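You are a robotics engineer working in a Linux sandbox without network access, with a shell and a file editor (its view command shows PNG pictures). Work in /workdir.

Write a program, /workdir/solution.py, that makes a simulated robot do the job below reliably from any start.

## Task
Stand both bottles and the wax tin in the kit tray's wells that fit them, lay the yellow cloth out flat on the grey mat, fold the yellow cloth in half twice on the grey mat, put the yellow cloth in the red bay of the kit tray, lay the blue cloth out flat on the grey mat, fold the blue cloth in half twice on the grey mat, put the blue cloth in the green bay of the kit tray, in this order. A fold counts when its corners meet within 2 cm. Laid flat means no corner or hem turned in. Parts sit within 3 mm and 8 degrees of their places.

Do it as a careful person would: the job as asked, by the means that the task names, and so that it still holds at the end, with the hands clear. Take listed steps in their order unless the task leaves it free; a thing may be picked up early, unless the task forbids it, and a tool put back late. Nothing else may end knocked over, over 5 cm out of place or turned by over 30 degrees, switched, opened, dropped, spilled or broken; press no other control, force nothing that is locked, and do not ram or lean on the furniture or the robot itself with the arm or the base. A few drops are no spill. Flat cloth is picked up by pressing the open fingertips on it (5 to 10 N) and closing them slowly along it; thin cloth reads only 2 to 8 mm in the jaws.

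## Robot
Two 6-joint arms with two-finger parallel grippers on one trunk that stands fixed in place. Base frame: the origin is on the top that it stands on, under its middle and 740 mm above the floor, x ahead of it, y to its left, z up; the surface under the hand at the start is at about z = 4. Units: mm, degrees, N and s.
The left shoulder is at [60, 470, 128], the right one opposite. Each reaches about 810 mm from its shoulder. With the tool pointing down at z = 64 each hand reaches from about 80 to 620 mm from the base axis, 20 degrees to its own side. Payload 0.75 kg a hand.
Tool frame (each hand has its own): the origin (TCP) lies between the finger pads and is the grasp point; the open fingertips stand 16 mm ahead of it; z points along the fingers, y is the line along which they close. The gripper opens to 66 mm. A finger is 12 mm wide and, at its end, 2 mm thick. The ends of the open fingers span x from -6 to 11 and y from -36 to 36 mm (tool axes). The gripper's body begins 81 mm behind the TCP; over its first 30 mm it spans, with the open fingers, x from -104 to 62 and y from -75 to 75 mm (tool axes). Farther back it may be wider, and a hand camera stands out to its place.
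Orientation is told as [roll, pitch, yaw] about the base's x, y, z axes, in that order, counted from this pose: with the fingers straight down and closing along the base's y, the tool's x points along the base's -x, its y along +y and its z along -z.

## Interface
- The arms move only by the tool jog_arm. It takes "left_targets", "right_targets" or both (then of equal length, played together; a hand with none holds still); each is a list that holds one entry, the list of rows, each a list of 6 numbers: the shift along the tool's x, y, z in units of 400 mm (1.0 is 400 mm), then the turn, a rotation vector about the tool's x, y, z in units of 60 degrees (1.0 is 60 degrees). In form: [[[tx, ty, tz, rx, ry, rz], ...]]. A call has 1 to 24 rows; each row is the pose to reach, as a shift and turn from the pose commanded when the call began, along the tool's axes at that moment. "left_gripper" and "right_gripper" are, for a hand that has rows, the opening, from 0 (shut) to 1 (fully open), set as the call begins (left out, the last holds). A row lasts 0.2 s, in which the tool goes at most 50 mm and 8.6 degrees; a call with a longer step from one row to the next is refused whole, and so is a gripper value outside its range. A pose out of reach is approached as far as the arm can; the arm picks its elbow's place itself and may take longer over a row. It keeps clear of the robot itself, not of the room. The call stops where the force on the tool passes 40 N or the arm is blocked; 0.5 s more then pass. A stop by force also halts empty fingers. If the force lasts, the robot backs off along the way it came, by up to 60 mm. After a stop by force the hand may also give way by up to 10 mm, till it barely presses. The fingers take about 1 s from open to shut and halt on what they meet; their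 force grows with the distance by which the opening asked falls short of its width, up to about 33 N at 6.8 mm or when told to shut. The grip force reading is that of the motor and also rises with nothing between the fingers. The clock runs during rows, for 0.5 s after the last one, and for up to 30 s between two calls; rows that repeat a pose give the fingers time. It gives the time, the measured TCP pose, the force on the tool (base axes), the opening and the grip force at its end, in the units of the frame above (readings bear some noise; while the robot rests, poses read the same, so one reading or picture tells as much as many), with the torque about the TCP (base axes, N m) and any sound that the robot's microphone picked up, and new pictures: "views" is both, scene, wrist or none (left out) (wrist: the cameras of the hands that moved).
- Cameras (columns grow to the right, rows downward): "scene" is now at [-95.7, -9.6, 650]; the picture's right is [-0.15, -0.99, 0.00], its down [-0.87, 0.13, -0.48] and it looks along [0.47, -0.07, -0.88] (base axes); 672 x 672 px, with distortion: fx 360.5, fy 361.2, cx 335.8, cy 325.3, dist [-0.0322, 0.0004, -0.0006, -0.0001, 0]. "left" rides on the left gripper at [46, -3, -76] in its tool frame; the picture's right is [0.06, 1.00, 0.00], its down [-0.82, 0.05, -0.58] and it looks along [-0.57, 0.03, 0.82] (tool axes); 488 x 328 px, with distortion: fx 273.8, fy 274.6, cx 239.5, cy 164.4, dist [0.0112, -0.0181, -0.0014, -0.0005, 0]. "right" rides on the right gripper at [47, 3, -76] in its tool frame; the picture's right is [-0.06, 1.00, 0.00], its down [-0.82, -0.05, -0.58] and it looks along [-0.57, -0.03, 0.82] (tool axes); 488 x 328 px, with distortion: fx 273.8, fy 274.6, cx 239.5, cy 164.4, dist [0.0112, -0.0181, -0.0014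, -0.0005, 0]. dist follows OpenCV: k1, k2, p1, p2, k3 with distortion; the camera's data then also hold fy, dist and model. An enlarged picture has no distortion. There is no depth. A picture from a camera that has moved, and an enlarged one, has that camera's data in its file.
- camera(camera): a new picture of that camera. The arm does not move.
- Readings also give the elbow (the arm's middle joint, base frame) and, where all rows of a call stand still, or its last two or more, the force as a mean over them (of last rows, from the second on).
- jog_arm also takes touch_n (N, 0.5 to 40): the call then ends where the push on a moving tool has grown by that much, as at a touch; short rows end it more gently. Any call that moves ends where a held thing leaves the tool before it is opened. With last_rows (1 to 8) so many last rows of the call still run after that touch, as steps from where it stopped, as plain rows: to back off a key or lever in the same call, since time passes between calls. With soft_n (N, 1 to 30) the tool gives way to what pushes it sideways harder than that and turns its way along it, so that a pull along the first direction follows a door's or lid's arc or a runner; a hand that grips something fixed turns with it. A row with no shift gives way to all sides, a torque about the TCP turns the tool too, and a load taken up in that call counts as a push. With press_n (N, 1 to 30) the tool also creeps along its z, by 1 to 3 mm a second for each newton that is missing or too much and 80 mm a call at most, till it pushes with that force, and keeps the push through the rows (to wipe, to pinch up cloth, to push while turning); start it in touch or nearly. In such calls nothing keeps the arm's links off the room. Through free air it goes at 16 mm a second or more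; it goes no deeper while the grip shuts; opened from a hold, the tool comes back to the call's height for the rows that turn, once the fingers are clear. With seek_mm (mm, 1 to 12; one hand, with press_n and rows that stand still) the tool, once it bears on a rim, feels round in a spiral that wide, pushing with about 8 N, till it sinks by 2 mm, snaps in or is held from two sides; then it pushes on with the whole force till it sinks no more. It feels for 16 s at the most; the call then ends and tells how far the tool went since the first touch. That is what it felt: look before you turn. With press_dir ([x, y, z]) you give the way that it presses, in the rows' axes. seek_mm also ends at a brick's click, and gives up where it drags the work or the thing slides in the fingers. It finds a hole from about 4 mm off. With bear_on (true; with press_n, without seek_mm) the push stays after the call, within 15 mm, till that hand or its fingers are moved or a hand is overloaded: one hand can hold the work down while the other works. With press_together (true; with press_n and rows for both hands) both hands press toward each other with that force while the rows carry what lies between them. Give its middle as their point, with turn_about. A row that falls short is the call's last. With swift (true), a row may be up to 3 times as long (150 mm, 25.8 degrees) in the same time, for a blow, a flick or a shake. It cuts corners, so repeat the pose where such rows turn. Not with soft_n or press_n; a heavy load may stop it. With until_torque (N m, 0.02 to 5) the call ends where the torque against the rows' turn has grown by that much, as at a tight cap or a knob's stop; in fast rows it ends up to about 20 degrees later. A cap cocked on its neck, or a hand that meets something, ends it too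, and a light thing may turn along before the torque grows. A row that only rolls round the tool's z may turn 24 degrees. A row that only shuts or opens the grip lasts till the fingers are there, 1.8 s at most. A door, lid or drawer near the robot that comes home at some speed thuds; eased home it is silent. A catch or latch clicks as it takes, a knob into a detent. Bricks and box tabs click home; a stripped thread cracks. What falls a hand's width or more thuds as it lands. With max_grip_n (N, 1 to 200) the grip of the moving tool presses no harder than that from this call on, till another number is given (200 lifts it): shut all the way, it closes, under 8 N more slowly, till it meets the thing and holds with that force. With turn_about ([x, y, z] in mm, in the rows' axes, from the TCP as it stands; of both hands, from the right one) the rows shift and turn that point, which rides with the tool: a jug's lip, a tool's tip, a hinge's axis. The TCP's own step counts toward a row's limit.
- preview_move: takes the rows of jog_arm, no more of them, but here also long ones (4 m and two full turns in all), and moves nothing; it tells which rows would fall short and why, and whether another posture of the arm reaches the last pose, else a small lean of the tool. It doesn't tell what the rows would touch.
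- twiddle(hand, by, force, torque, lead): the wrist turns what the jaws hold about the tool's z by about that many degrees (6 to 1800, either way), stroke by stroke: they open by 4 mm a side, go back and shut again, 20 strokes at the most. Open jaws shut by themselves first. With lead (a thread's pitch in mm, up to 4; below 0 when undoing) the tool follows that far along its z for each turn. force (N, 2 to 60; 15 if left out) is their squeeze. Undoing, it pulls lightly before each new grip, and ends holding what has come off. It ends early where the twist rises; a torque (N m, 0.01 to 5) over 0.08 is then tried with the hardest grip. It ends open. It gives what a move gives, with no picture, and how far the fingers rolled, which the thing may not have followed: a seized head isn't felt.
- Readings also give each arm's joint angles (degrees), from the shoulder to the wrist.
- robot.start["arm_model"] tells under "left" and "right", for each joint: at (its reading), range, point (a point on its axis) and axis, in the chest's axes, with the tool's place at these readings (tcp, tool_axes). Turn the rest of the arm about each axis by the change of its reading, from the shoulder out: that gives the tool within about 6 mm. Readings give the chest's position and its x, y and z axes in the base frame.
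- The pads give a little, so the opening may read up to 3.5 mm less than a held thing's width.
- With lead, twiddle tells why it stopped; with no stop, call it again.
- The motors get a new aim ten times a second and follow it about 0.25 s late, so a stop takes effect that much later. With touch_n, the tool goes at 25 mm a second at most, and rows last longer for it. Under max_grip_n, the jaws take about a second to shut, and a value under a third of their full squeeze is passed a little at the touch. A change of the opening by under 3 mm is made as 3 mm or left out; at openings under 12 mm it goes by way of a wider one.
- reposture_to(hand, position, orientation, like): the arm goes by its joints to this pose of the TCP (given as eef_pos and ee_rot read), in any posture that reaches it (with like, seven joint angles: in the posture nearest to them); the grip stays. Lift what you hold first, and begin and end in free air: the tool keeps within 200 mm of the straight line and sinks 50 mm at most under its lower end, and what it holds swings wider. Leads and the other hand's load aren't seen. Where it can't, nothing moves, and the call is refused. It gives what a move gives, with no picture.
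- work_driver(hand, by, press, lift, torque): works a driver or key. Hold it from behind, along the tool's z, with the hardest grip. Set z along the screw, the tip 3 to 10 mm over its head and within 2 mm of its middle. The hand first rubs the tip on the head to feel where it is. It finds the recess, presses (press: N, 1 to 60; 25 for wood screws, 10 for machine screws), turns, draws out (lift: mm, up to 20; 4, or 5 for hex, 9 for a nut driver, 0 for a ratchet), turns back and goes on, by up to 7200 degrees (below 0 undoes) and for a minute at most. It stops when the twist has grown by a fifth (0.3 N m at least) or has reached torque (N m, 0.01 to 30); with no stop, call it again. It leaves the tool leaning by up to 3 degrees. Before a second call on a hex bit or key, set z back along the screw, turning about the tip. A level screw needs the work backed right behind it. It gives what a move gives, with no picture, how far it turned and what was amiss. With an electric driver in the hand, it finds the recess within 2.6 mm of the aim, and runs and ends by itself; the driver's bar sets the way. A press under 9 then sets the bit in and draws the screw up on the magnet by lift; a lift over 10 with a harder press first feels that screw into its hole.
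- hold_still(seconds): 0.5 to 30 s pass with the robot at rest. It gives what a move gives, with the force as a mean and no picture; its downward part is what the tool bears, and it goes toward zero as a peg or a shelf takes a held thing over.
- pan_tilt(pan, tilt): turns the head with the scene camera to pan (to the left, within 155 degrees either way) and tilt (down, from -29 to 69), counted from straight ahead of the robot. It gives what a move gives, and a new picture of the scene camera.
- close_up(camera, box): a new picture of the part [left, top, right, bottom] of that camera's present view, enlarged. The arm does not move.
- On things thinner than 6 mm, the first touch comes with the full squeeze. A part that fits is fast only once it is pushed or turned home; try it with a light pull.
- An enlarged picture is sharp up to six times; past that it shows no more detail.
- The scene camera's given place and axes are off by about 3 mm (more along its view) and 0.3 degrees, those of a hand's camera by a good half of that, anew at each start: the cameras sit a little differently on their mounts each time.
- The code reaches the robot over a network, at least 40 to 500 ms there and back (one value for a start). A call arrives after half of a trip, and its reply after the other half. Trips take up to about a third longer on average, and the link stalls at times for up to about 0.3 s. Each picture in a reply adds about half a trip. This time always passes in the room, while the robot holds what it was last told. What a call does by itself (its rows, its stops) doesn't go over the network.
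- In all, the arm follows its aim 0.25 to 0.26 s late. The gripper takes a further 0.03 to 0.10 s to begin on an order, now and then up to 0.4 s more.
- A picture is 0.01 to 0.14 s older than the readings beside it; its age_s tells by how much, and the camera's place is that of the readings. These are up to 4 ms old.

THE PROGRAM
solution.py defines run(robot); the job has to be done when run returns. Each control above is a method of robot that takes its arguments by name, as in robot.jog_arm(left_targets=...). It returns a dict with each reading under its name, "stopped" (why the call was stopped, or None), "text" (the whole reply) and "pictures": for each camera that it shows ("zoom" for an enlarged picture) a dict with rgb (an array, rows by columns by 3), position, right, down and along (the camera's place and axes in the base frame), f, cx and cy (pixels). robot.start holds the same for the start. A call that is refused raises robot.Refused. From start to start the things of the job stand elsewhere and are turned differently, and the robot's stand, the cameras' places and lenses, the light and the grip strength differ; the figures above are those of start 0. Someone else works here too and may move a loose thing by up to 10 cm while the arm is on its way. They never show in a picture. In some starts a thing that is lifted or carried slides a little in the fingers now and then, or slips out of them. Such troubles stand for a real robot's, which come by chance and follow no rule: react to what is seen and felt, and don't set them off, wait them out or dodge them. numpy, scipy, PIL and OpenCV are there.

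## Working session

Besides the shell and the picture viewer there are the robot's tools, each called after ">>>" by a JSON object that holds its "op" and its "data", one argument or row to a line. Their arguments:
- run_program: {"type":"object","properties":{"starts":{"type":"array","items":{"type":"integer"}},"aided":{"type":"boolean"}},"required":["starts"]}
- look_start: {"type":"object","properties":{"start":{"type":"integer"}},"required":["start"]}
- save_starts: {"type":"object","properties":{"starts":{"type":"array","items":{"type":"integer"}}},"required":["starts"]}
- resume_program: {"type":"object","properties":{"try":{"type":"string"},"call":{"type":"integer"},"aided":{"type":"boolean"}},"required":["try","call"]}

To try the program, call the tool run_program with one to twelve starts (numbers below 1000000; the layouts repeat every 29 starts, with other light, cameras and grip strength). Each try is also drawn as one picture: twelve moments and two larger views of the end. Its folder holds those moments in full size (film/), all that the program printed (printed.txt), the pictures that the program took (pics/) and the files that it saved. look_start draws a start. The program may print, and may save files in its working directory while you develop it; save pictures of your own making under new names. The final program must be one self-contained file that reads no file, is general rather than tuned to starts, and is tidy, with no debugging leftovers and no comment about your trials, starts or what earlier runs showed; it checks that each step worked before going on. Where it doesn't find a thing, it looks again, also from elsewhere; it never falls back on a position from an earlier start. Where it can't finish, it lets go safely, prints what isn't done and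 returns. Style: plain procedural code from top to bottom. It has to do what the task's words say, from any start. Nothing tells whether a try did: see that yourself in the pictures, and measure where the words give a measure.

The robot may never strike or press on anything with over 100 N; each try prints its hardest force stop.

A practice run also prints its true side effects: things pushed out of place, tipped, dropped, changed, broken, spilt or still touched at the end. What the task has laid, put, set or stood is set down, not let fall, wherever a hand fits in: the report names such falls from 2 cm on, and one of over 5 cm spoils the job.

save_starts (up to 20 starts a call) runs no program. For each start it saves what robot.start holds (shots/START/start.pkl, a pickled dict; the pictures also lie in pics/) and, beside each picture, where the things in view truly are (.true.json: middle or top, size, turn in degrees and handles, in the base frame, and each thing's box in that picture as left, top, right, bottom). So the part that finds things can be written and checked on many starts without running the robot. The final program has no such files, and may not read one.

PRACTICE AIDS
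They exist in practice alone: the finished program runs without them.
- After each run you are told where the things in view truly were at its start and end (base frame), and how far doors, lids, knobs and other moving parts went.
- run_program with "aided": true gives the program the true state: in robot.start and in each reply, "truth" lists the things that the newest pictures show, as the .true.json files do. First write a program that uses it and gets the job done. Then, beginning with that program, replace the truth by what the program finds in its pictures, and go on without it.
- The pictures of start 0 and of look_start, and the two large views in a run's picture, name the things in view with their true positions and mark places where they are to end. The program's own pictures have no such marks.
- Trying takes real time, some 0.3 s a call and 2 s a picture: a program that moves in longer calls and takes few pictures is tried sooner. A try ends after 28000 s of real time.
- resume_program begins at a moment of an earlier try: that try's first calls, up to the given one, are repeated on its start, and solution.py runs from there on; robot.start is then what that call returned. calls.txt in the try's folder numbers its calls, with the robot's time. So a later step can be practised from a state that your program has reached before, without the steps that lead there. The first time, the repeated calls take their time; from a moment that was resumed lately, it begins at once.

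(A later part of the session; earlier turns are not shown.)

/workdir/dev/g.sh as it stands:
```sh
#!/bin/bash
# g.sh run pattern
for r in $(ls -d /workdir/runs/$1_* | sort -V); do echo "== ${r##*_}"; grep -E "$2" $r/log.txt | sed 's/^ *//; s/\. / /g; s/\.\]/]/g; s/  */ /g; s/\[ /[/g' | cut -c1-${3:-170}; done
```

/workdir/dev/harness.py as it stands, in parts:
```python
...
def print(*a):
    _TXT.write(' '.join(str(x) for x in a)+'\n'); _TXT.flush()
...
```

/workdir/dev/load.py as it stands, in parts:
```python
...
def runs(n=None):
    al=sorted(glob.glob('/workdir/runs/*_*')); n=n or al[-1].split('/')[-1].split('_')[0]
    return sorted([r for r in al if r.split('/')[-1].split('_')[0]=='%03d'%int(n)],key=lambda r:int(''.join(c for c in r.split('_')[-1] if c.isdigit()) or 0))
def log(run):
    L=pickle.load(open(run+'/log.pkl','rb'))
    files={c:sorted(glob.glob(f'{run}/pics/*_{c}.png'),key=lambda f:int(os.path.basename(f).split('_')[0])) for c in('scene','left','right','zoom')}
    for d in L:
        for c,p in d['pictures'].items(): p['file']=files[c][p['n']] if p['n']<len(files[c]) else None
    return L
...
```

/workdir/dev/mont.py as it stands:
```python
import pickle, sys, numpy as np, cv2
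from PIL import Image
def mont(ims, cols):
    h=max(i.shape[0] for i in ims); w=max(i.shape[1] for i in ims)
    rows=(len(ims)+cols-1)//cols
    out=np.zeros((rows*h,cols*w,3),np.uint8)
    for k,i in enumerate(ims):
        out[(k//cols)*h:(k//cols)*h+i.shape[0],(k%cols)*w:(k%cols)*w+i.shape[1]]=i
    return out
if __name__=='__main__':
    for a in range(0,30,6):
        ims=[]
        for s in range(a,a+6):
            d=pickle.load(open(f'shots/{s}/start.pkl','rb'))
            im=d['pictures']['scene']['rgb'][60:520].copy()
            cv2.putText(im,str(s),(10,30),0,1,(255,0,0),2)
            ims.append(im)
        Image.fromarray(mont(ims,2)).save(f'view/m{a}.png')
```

View /workdir/view/a.png

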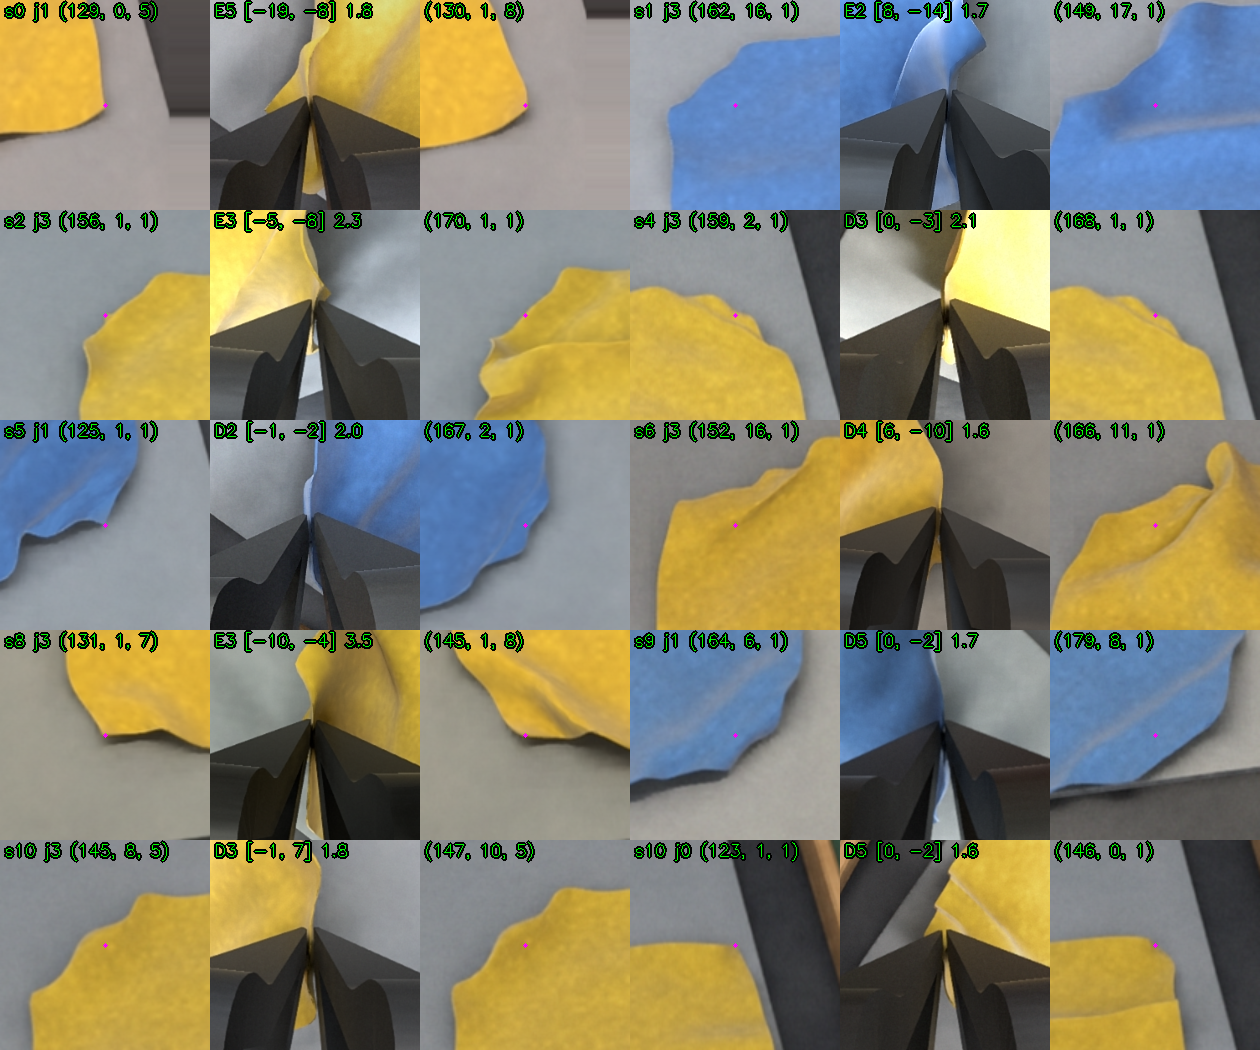

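```bash
cd /workdir; python3 - <<'E'
import pickle,numpy as np
from collections import Counter
T=pickle.load(open('view/T.pkl','rb'))
def k2(s):
    a,d,z=s
    return 'X' if (a>138 or d>=5) and z<9 else 'U' if (a>125 or d>=5) and z>=9 else 'm' if a>118 else 'o'
for pv in 'ABCDE':
  for up in (0,1):
    S=[t for t in T if t['pv']==pv and k2(t['b']) in 'om' and (t['b'][2]>=7)==up]
    H=[t for t in S if t['up'][1]>-45]
    print(pv,'raised' if up else 'low',len(S),'held',len(H),Counter(k2(t['a']) for t in H).most_common(),' '.join(f"{t['up'][0]},{t['up'][1]}/{t['g']}r{t['r']}{k2(t['a'])}" for t in H)[:620])
print([(j,Counter(k2(t['a']) for t in T if t['j']==j and k2(t['b']) in 'om' and t['up'][1]>-45)) for j in range(4)])
print([(pv,Counter(k2(t['a']) for t in T if t['pv']==pv and k2(t['b'])=='X' and t['up'][1]>-45)) for pv in 'ABCDE'])
print([(r,Counter(k2(t['a']) for t in T if t['r']==r and k2(t['b'])=='X' and t['up'][1]>-45)) for r in range(8)])
E
dev/g.sh 019 'SEEN|TRIAL' 120 | awk '/==/{s=1;print;next} /TRIAL/{s=0} s' | cut -c1-110
```

```text
A low 57 held 29 [('m', 8), ('X', 8), ('o', 7), ('U', 6)] -14,-40/0.0r2m -1,7/0.3r6m 0,8/1.4r6U -6,-3/1.7r2o 1,-1/1.5r2X 0,-1/1.2r1X -1,3/1.2r0U 0,6/0.8r0U -22,-42/0.0r6o -27,-34/1.3r2m 0,-1/1.3r2o 0,3/1.5r1m 0,0/1.5r4X 0,-1/1.1r4X -1,-2/1.2r1o -1,5/0.7r0o -31,-43/0.0r3m 1,13/1.0r1U 0,-2/1.0r2X 0,3/0.7r0m 0,-2/1.0r0m 1,9/1.4r3U 1,-2/1.4r3U 0,-2/1.2r6X 0,-2/1.2r4X 0,-2/1.4r2m 0,-1/1.6r0o -3,-8/1.4r0X 1,7/1.4r1o
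A raised 39 held 35 [('o', 27), ('X', 4), ('U', 3), ('m', 1)] 0,14/1.4r4o 0,9/1.4r4o 0,1/1.4r2X 0,1/1.4r2o 0,8/1.4r7o 0,7/1.4r0o 0,2/1.4r6o -16,-39/0.0r1o 0,7/1.4r1o 0,7/1.1r2o 1,9/1.4r4o -2,2/1.4r1m 0,5/0.7r1U -1,6/0.7r2X 1,8/0.7r4o 0,6/1.4r4o -1,3/1.4r0U 0,7/0.7r0U -1,11/1.4r7o -1,-1/1.5r0X -23,-35/0.0r6o 0,0/1.3r3X -26,-38/0.0r3o 0,8/1.6r7o 1,7/1.2r4o 0,7/1.6r3o 0,5/0.6r0o -29,-29/0.0r0o 0,5/1.0r3o 1,14/1.4r4o 0,7/1.0r1o -1,7/0.7r6o -27,-44/0.0r3o 1,8/1.1r3o -11,-37/0.0r7o
B low 30 held 4 [('m', 2), ('o', 2)] 0,4/1.1r6m -3,-42/0.0r6o -12,-41/0.0r0o -23,-38/0.0r4m
B raised 20 held 14 [('o', 11), ('U', 2), ('m', 1)] 1,8/1.0r3o -13,-40/0.0r3o 1,5/1.4r4U -12,-42/0.0r4o -14,-43/0.0r0o -14,-39/0.0r3o -13,-40/0.0r3o -14,-41/0.0r6o -12,-40/0.0r6o -16,-40/0.0r4o -1,4/0.7r4U -5,-33/0.0r4o 8,-40/0.0r6m -13,-41/0.0r6o
C low 35 held 33 [('o', 16), ('m', 8), ('X', 5), ('U', 4)] 1,6/1.1r7U 0,13/1.4r7U -1,8/1.4r3m -5,-1/1.6r5o 0,-1/1.4r3m 0,9/1.6r2o 0,-1/1.7r4X 0,-1/1.7r7X 0,12/1.7r5o 0,4/1.9r5U -2,-1/1.5r2X -2,0/1.7r2o -2,0/1.7r4m 0,10/1.7r3o 1,17/1.7r5o 0,9/1.6r7o 1,5/1.8r4o 1,8/1.4r4U -11,-3/1.4r2o 0,-1/1.8r5m 0,-1/1.8r7m -1,6/1.8r7o 0,-1/1.6r2m 0,-1/2.1r2X -1,-1/1.6r7X 0,-1/1.6r5o 0,0/1.6r3o 0,-1/2.1r3m 0,12/1.6r4o -1,-1/1.4r2o 1,8/1.8r3m -1,16/1.4r3o -1,1/1.4r5o
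C raised 31 held 31 [('o', 22), ('U', 4), ('m', 4), ('X', 1)] -1,15/1.4r2o 0,8/1.8r2o 1,17/1.8r3o 1,16/1.4r4o -1,19/1.8r5o 1,17/1.8r5o 0,8/1.8r5U 1,19/1.7r7o 0,12/1.7r2o -1,9/1.4r5o -1,10/1.4r4m -1,14/1.6r5U 0,14/1.6r4o -1,18/1.7r4U -1,17/1.9r3o -1,19/1.7r7U 1,15/1.5r7o 0,15/1.7r7o -1,10/1.5r2o 1,12/1.6r2o 2,12/1.6r3o 0,14/1.4r7o -1,12/1.8r5o 0,17/1.8r3o -1,5/1.8r3m 1,11/1.8r3m 0,-1/1.4r3o 0,17/1.4r5o 0,-1/1.4r5X 3,20/1.4r7o -2,7/1.4r2m
D low 44 held 41 [('o', 26), ('X', 10), ('m', 5)] -11,-10/3.2r4o -33,-34/0.0r1o -25,-23/0.7r5o -29,-25/0.0r3o -13,-8/1.8r3o -26,-26/0.0r2o -9,-4/2.2r2o -1,8/1.8r4X 0,0/1.4r5X -32,-22/0.0r2m -1,0/1.4r5o -1,-1/1.6r1m -11,-7/1.4r3m 0,11/1.6r3o -10,-11/2.5r4o -30,-27/0.0r2o 0,0/1.9r2X -3,-10/4.6r3m 0,-1/1.9r3X -1,-6/4.6r5o -2,-1/2.1r5X -32,-35/4.0r5o -8,-10/2.1r3o -28,-22/1.3r5o -1,-1/2.0r5X -26,-20/3.3r2o -1,-2/2.0r2X -42,-37/2.2r4o -31,-23/3.4r4o -25,-24/5.0r5o -23,-21/0.7r4o -11,-4/2.1r2o -26,-25/0.0r2o -30,-25/0.0r5o 0,3/1.6r4o 0,-2/1.8r4X 0,6/1.8r1m 0,-2/1.6r5X -2,5/1.8r3o -1,4/2.2r5o 0,-4/1.4r1X
D raised 25 held 24 [('o', 13), ('U', 4), ('m', 4), ('X', 3)] -26,-19/1.4r4U 1,13/1.8r1U 1,23/1.8r4o -9,-7/2.0r5o -30,-20/3.1r1o 0,-4/2.0r3X -1,22/1.7r4o -6,-6/3.9r2o -1,18/1.9r2o 0,30/1.5r2o -10,1/0.8r2o 2,18/1.7r3o -36,-42/0.0r1o 1,2/2.1r4m 0,19/1.6r3o -1,-2/1.6r3m -41,-42/0.0r1m -1,18/2.1r3o -1,10/1.8r3m -7,-6/2.4r1U 2,11/1.4r4U -38,-39/1.4r2o -2,10/1.4r5X 1,6/1.8r1X
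E low 29 held 24 [('o', 16), ('m', 5), ('X', 3)] -19,-8/1.8r5m -23,-14/1.7r4o -11,-11/1.7r3X -60,-38/0.9r2m 0,4/1.6r4X -1,0/2.1r5o -12,-22/6.5r4o -43,-29/0.0r4o -13,-3/2.5r3m -43,-27/0.0r4o -11,-14/1.7r4o -12,-15/2.0r5o -46,-32/0.0r3o -44,-20/2.4r5o -52,-25/1.9r5o -40,-22/0.0r3m -14,-19/3.1r3X -56,-41/0.0r4o -57,-29/1.8r4o -10,-6/2.1r2o -8,-10/1.8r4o -25,-11/1.6r5o -37,-27/0.0r5o 1,6/1.8r4m
E raised 23 held 19 [('o', 14), ('X', 3), ('m', 2)] -39,-19/0.0r5o -14,-7/2.9r4o -19,-14/1.8r4m -54,-43/0.0r3o -14,1/1.4r2o -12,-3/2.8r2o -38,-16/0.0r5o -56,-43/0.0r3o -50,-17/3.8r4o -13,-3/1.7r3m -51,-44/0.0r5o -41,-26/0.0r4o -10,-4/3.5r3X -1,1/1.8r5X -12,-3/1.4r4o -24,-9/2.3r5o -16,-13/1.8r3o -47,-38/0.0r5o -58,-37/0.0r4X
[(0, Counter({'o': 44, 'U': 10, 'm': 8, 'X': 8})), (1, Counter({'o': 25, 'X': 16, 'm': 10, 'U': 8})), (2, Counter({'o': 66, 'm': 17, 'X': 4, 'U': 1})), (3, Counter({'o': 19, 'X': 9, 'm': 5, 'U': 4}))]
[('A', Counter({'X': 9, 'm': 2, 'o': 1})), ('B', Counter({'U': 2, 'X': 1, 'o': 1})), ('C', Counter({'X': 18, 'U': 3, 'o': 2, 'm': 2})), ('D', Counter({'X': 22, 'o': 1, 'm': 1})), ('E', Counter({'X': 18, 'U': 2, 'm': 1, 'o': 1}))]
[(0, Counter({'X': 3})), (1, Counter({'X': 6, 'o': 1})), (2, Counter({'X': 10, 'o': 3, 'm': 2, 'U': 1})), (3, Counter({'X': 17, 'U': 1, 'm': 1})), (4, Counter({'X': 17, 'U': 4})), (5, Counter({'X': 7, 'o': 1})), (6, Counter({'m': 2, 'X': 1, 'o': 1})), (7, Counter({'X': 7, 'm': 1, 'U': 1}))]
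== start0
SEEN yellow area 0.39 sides [214 179 188 162] miss [6 98 9 13] rag 65 | open 0.4 z [2 36 7 5] D [78, 115, 127,
SEEN yellow area 1.00 sides [253 257 251 254] miss [8 3 4 8] rag 4 | open 0.96 z [17 5 19 18] D [235, 239, 249
SEEN yellow area 0.98 sides [250 242 259 257] miss [15 11 5 9] rag 11 | open 0.94 z [13 5 20 18] D [228, 231, 
== start1
SEEN blue area 0.28 sides [111 157 122 186] miss [5 20 5 13] rag 42 | open 0.3 z [1 1 1 1] D [71, 124, 135, 13
SEEN blue area 0.57 sides [187 140 299 234] miss [13 7 9 48] rag 23 | open 0.55 z [35 5 5 1] D [93, 101, 146, 
SEEN blue area 0.75 sides [238 118 302 267] miss [2 5 2 32] rag 16 | open 0.71 z [6 1 5 11] D [112, 158, 226, 
SEEN blue area 0.94 sides [261 254 222 253] miss [31 7 7 4] rag 23 | open 0.92 z [14 6 22 5] D [218, 232, 243,
SEEN blue area 1.01 sides [256 255 251 257] miss [2 7 0 14] rag 4 | open 0.97 z [11 13 13 5] D [243, 246, 252,
SEEN blue area 0.98 sides [244 249 259 256] miss [11 11 3 17] rag 6 | open 0.96 z [9 14 13 5] D [232, 233, 244
== start2
SEEN yellow area 0.40 sides [169 176 190 142] miss [20 20 20 11] rag 54 | open 0.4 z [1 2 27 4] D [104, 104, 1
SEEN yellow area 0.43 sides [147 173 242 187] miss [61 14 18 1] rag 49 | open 0.41 z [20 8 5 15] D [102, 141, 
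SEEN yellow area 0.45 sides [109 166 304 178] miss [19 5 3 2] rag 27 | open 0.42 z [42 15 12 12] D [30, 211, 2
SEEN yellow area 0.48 sides [224 335 161 82] miss [2 8 7 3] rag 28 | open 0.45 z [8 13 14 14] D [43, 204, 208,
SEEN yellow area 0.48 sides [218 336 175 75] miss [4 9 5 4] rag 25 | open 0.45 z [3 18 11 17] D [43, 197, 204,
SEEN yellow area 0.49 sides [194 337 240 56] miss [1 13 3 14] rag 26 | open 0.45 z [5 34 8 21] D [58, 185, 197
SEEN yellow area 0.98 sides [252 245 251 257] miss [5 9 16 3] rag 11 | open 0.95 z [12 10 1 12] D [222, 223, 2
SEEN yellow area 0.99 sides [256 252 247 257] miss [18 4 5 6] rag 10 | open 0.96 z [14 8 5 10] D [241, 241, 24
SEEN yellow area 0.99 sides [259 253 249 256] miss [16 19 5 6] rag 10 | open 0.95 z [20 8 5 4] D [238, 238, 23
== start3
SEEN blue area 0.27 sides [176 147 91 166] miss [0 54 3 5] rag 51 | open 0.29 z [1 1 1 1] D [76, 109, 124, 131
SEEN blue area 0.62 sides [127 192 265 278] miss [9 15 1 31] rag 15 | open 0.63 z [5 2 5 1] D [72, 118, 155, 2
SEEN blue area 0.99 sides [248 250 257 257] miss [3 6 6 16] rag 4 | open 0.97 z [12 5 20 5] D [228, 241, 243, 
SEEN blue area 0.96 sides [245 252 258 250] miss [17 29 9 14] rag 21 | open 0.94 z [18 5 14 5] D [218, 230, 23
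== start4
SEEN yellow area 0.45 sides [210 190 192 149] miss [40 22 26 22] rag 35 | open 0.43 z [1 2 1 1] D [108, 114, 1
SEEN yellow area 0.48 sides [197 194 205 153] miss [36 20 25 29] rag 29 | open 0.46 z [1 2 1 1] D [111, 121, 1
SEEN yellow area 0.52 sides [121 206 371 201] miss [32 24 35 11] rag 29 | open 0.5 z [5 5 2 10] D [75, 179, 18
SEEN yellow area 0.53 sides [9 269 415 250] miss [1 7 47 33] rag 19 | open 0.52 z [5 5 1 10] D [76, 186, 188, 
SEEN yellow area 0.51 sides [187 242 328 109] miss [22 17 20 14] rag 25 | open 0.5 z [6 5 5 5] D [73, 138, 172
SEEN yellow area 0.75 sides [193 231 260 211] miss [13 20 15 36] rag 25 | open 0.74 z [14 11 1 10] D [171, 186
SEEN yellow area 0.65 sides [249 239 187 160] miss [9 12 7 9] rag 11 | open 0.63 z [26 38 15 5] D [126, 157, 1
SEEN yellow area 0.99 sides [247 253 253 256] miss [8 8 0 6] rag 8 | open 0.95 z [22 33 5 11] D [235, 235, 238
SEEN yellow area 1.01 sides [255 256 254 255] miss [1 19 0 5] rag 7 | open 0.97 z [19 33 5 20] D [238, 238, 24
== start5
SEEN blue area 0.28 sides [110 148 148 179] miss [9 14 33 11] rag 64 | open 0.31 z [1 1 1 1] D [84, 107, 133, 
SEEN blue area 0.61 sides [204 273 164 292] miss [15 53 24 33] rag 28 | open 0.6 z [5 5 5 1] D [54, 169, 176, 
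SEEN blue area 0.78 sides [302 128 229 264] miss [24 11 2 1] rag 20 | open 0.78 z [5 1 7 5] D [110, 219, 227, 
SEEN blue area 0.81 sides [286 137 250 272] miss [28 7 9 1] rag 15 | open 0.81 z [5 1 7 5] D [119, 223, 224, 2
SEEN blue area 0.81 sides [281 143 253 269] miss [25 6 9 3] rag 14 | open 0.81 z [5 1 6 5] D [117, 222, 224, 2
SEEN blue area 0.70 sides [217 238 155 256] miss [17 15 1 3] rag 6 | open 0.85 z [1 6 11 5] D [208, 209, 234, 
SEEN blue area 0.99 sides [252 256 257 248] miss [3 4 3 22] rag 17 | open 0.97 z [9 5 18 5] D [223, 231, 248, 
SEEN blue area 0.97 sides [251 250 258 251] miss [6 21 4 13] rag 17 | open 0.94 z [8 5 16 7] D [229, 230, 235,
== start6
SEEN yellow area 0.41 sides [172 190 205 153] miss [39 24 28 18] rag 60 | open 0.42 z [1 2 8 1] D [89, 102, 13
SEEN yellow area 0.37 sides [138 39 329 256] miss [11 5 24 11] rag 23 | open 0.36 z [5 4 7 16] D [91, 92, 158,
SEEN yellow area 0.76 sides [261 218 247 233] miss [14 5 2 41] rag 50 | open 0.75 z [5 5 10 5] D [178, 207, 22
SEEN yellow area 0.86 sides [246 225 249 224] miss [3 9 6 8] rag 13 | open 0.84 z [3 5 13 5] D [189, 202, 246,
SEEN yellow area 0.99 sides [246 247 258 258] miss [5 4 7 13] rag 4 | open 0.95 z [5 5 5 5] D [229, 233, 241, 
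SEEN yellow area 0.98 sides [250 240 252 262] miss [7 1 7 12] rag 3 | open 0.95 z [5 5 9 5] D [229, 238, 238, 
== start7
SEEN blue area 0.25 sides [115 130 128 163] miss [4 22 6 12] rag 59 | open 0.26 z [3 0 1 14] D [90, 92, 123, 1
SEEN blue area 0.25 sides [112 140 137 159] miss [4 21 1 15] rag 47 | open 0.27 z [2 0 1 1] D [90, 94, 131, 13
SEEN blue area 0.70 sides [136 226 259 287] miss [3 8 7 36] rag 17 | open 0.69 z [5 5 20 1] D [143, 165, 182, 
SEEN blue area 1.00 sides [256 250 254 256] miss [22 11 12 4] rag 6 | open 0.98 z [14 5 23 5] D [226, 230, 237
SEEN blue area 0.97 sides [250 252 256 246] miss [20 13 13 6] rag 7 | open 0.96 z [14 5 5 5] D [220, 222, 235,
== start8
SEEN yellow area 0.43 sides [149 177 224 162] miss [1 17 34 20] rag 48 | open 0.43 z [1 1 1 5] D [94, 115, 132
SEEN yellow area 0.47 sides [246 26 238 422] miss [55 9 1 31] rag 17 | open 0.48 z [1 5 9 6] D [113, 136, 195,
SEEN yellow area 1.01 sides [253 257 253 253] miss [2 2 11 1] rag 4 | open 0.98 z [7 5 18 6] D [238, 245, 247,
SEEN yellow area 0.98 sides [254 253 251 251] miss [14 18 9 1] rag 7 | open 0.95 z [21 5 18 8] D [235, 239, 24
== start9
SEEN blue area 0.26 sides [99 214 170 112] miss [3 3 32 1] rag 30 | open 0.27 z [1 1 1 13] D [57, 81, 82, 127,
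SEEN blue area 0.28 sides [98 213 160 127] miss [4 3 31 1] rag 30 | open 0.29 z [4 1 1 11] D [68, 79, 80, 141,
SEEN blue area 0.44 sides [157 244 149 298] miss [19 64 16 24] rag 34 | open 0.42 z [7 21 15 5] D [84, 99, 155
SEEN blue area 0.66 sides [307 63 261 277] miss [28 7 17 15] rag 13 | open 0.65 z [24 5 15 5] D [129, 165, 176
SEEN blue area 0.87 sides [243 253 259 198] miss [13 2 23 8] rag 11 | open 0.83 z [7 5 17 13] D [171, 226, 230
SEEN blue area 0.96 sides [260 259 235 249] miss [13 24 7 8] rag 16 | open 0.93 z [16 5 18 13] D [216, 229, 23
SEEN blue area 0.94 sides [265 235 237 258] miss [14 24 5 8] rag 21 | open 0.91 z [16 11 18 13] D [208, 219, 2
== start10
SEEN yellow area 0.35 sides [156 140 176 155] miss [25 16 15 19] rag 51 | open 0.33 z [1 1 1 3] D [58, 102, 10
SEEN yellow area 0.37 sides [152 176 153 168] miss [18 14 20 25] rag 52 | open 0.35 z [1 2 1 3] D [74, 107, 10
SEEN yellow area 0.32 sides [109 150 201 293] miss [24 4 2 18] rag 38 | open 0.32 z [21 5 3 5] D [46, 111, 116
SEEN yellow area 0.93 sides [260 257 230 239] miss [6 0 23 2] rag 13 | open 0.92 z [4 5 9 5] D [208, 224, 242,
SEEN yellow area 0.94 sides [262 255 235 243] miss [20 8 24 2] rag 15 | open 0.91 z [5 5 10 5] D [211, 217, 23
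SEEN yellow area 0.95 sides [262 257 234 242] miss [15 5 24 1] rag 13 | open 0.92 z [4 5 13 5] D [214, 223, 23
== start11
SEEN blue area 0.29 sides [103 188 119 150] miss [7 13 4 3] rag 17 | open 0.3 z [1 1 1 1] D [76, 110, 120, 133
SEEN blue area 0.50 sides [219 185 166 280] miss [0 8 11 42] rag 16 | open 0.49 z [1 9 13 1] D [88, 186, 203, 
SEEN blue area 0.53 sides [226 287 47 256] miss [5 3 2 23] rag 14 | open 0.51 z [1 9 13 16] D [86, 187, 209, 2
SEEN blue area 1.00 sides [256 243 252 267] miss [13 8 3 4] rag 3 | open 0.97 z [14 5 16 5] D [237, 243, 245, 
SEEN blue area 1.02 sides [256 253 255 260] miss [9 6 11 2] rag 6 | open 0.98 z [13 5 19 5] D [239, 241, 241, 
SEEN blue area 1.02 sides [251 252 257 262] miss [10 1 11 3] rag 4 | open 0.99 z [5 5 18 5] D [242, 244, 248, 
```

```bash
cd /workdir; python3 - <<'E'
import sys; sys.path.insert(0,'dev')
from load import *
for n in (10,11,12,13,14,15,16,18,19):
    out=[]
    for r in runs(n):
        try: L=pickle.load(open(r+'/log.pkl','rb'))
        except Exception: continue
        ts=[d['time'] for d in L if d.get('time') is not None]
        out.append((round(ts[-1]-ts[0]),round(L[-1]['wall']-L[0]['wall']),round(L[0]['wall']%10000)))
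    print(n,out)
L=pickle.load(open('runs/019_start0/log.pkl','rb'))
from collections import defaultdict
D=defaultdict(lambda:np.zeros(3)); t=0
for a,b in zip(L,L[1:]):
    t2=b.get('time') or t; D[(b['what'],b['stack'][-2] if len(b['stack'])>1 else '',len(b['pictures']))]+=[1,t2-t,b['wall']-a['wall']]; t=t2
for k,v in sorted(D.items(),key=lambda kv:-kv[1][2])[:12]: print(k,v.round())
E
```

```text
10 [(115, 171, 771), (128, 213, 770)]
11 [(137, 223, 1520), (196, 443, 1519), (211, 410, 1520), (182, 367, 1519), (153, 273, 1518), (197, 394, 1520)]
12 [(129, 185, 2331), (290, 442, 2363), (300, 504, 2332), (235, 401, 2320), (245, 424, 2330), (263, 416, 2357), (277, 474, 2331), (275, 436, 2327)]
13 [(324, 522, 3146), (215, 496, 3085), (302, 538, 3077), (295, 518, 3084), (409, 679, 3147), (266, 490, 3143), (344, 612, 3090), (246, 419, 3120), (129, 200, 3085), (350, 606, 3078)]
14 [(222, 563, 4343)]
15 [(225, 657, 5230)]
16 [(393, 794, 6542), (150, 252, 6564), (483, 986, 6561), (418, 886, 6456), (472, 1100, 6476), (398, 923, 6474), (403, 907, 6479), (476, 1096, 6474), (400, 860, 6541), (213, 392, 6563), (456, 1061, 6463), (215, 385, 6552)]
18 [(114, 186, 9012), (350, 503, 9098), (123, 179, 9107), (114, 181, 9006), (130, 184, 9112), (125, 199, 9008), (137, 205, 8990), (116, 188, 9013), (205, 287, 9083), (134, 190, 9100), (126, 185, 9102), (183, 311, 8995)]
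19 [(1027, 2427, 329), (1018, 2632, 323), (1022, 2613, 278), (1015, 2851, 187), (1002, 2510, 314), (1000, 2634, 209), (1030, 3046, 199), (1029, 2908, 199), (1024, 2578, 208), (1031, 3349, 329), (1035, 2467, 324), (1024, 2623, 208)]
('jog_arm', 'move', 0) [239. 358. 931.]
('jog_arm', 'stay', 0) [100. 200. 652.]
('jog_arm', 'travel', 0) [ 80. 383. 385.]
('jog_arm', 'move', 2) [ 30.  58. 241.]
('camera', 'see_cloth', 1) [34.  0. 65.]
('close_up', 'see_cloth', 1) [34.  0. 57.]
('jog_arm', 'release', 0) [10. 14. 54.]
('jog_arm', 'stay', 1) [12. 13. 28.]
('pan_tilt', 'setup', 1) [1. 1. 6.]
('close_up', 'survey', 1) [2. 0. 6.]
('close_up', 'locate_tray', 1) [1. 0. 2.]
```

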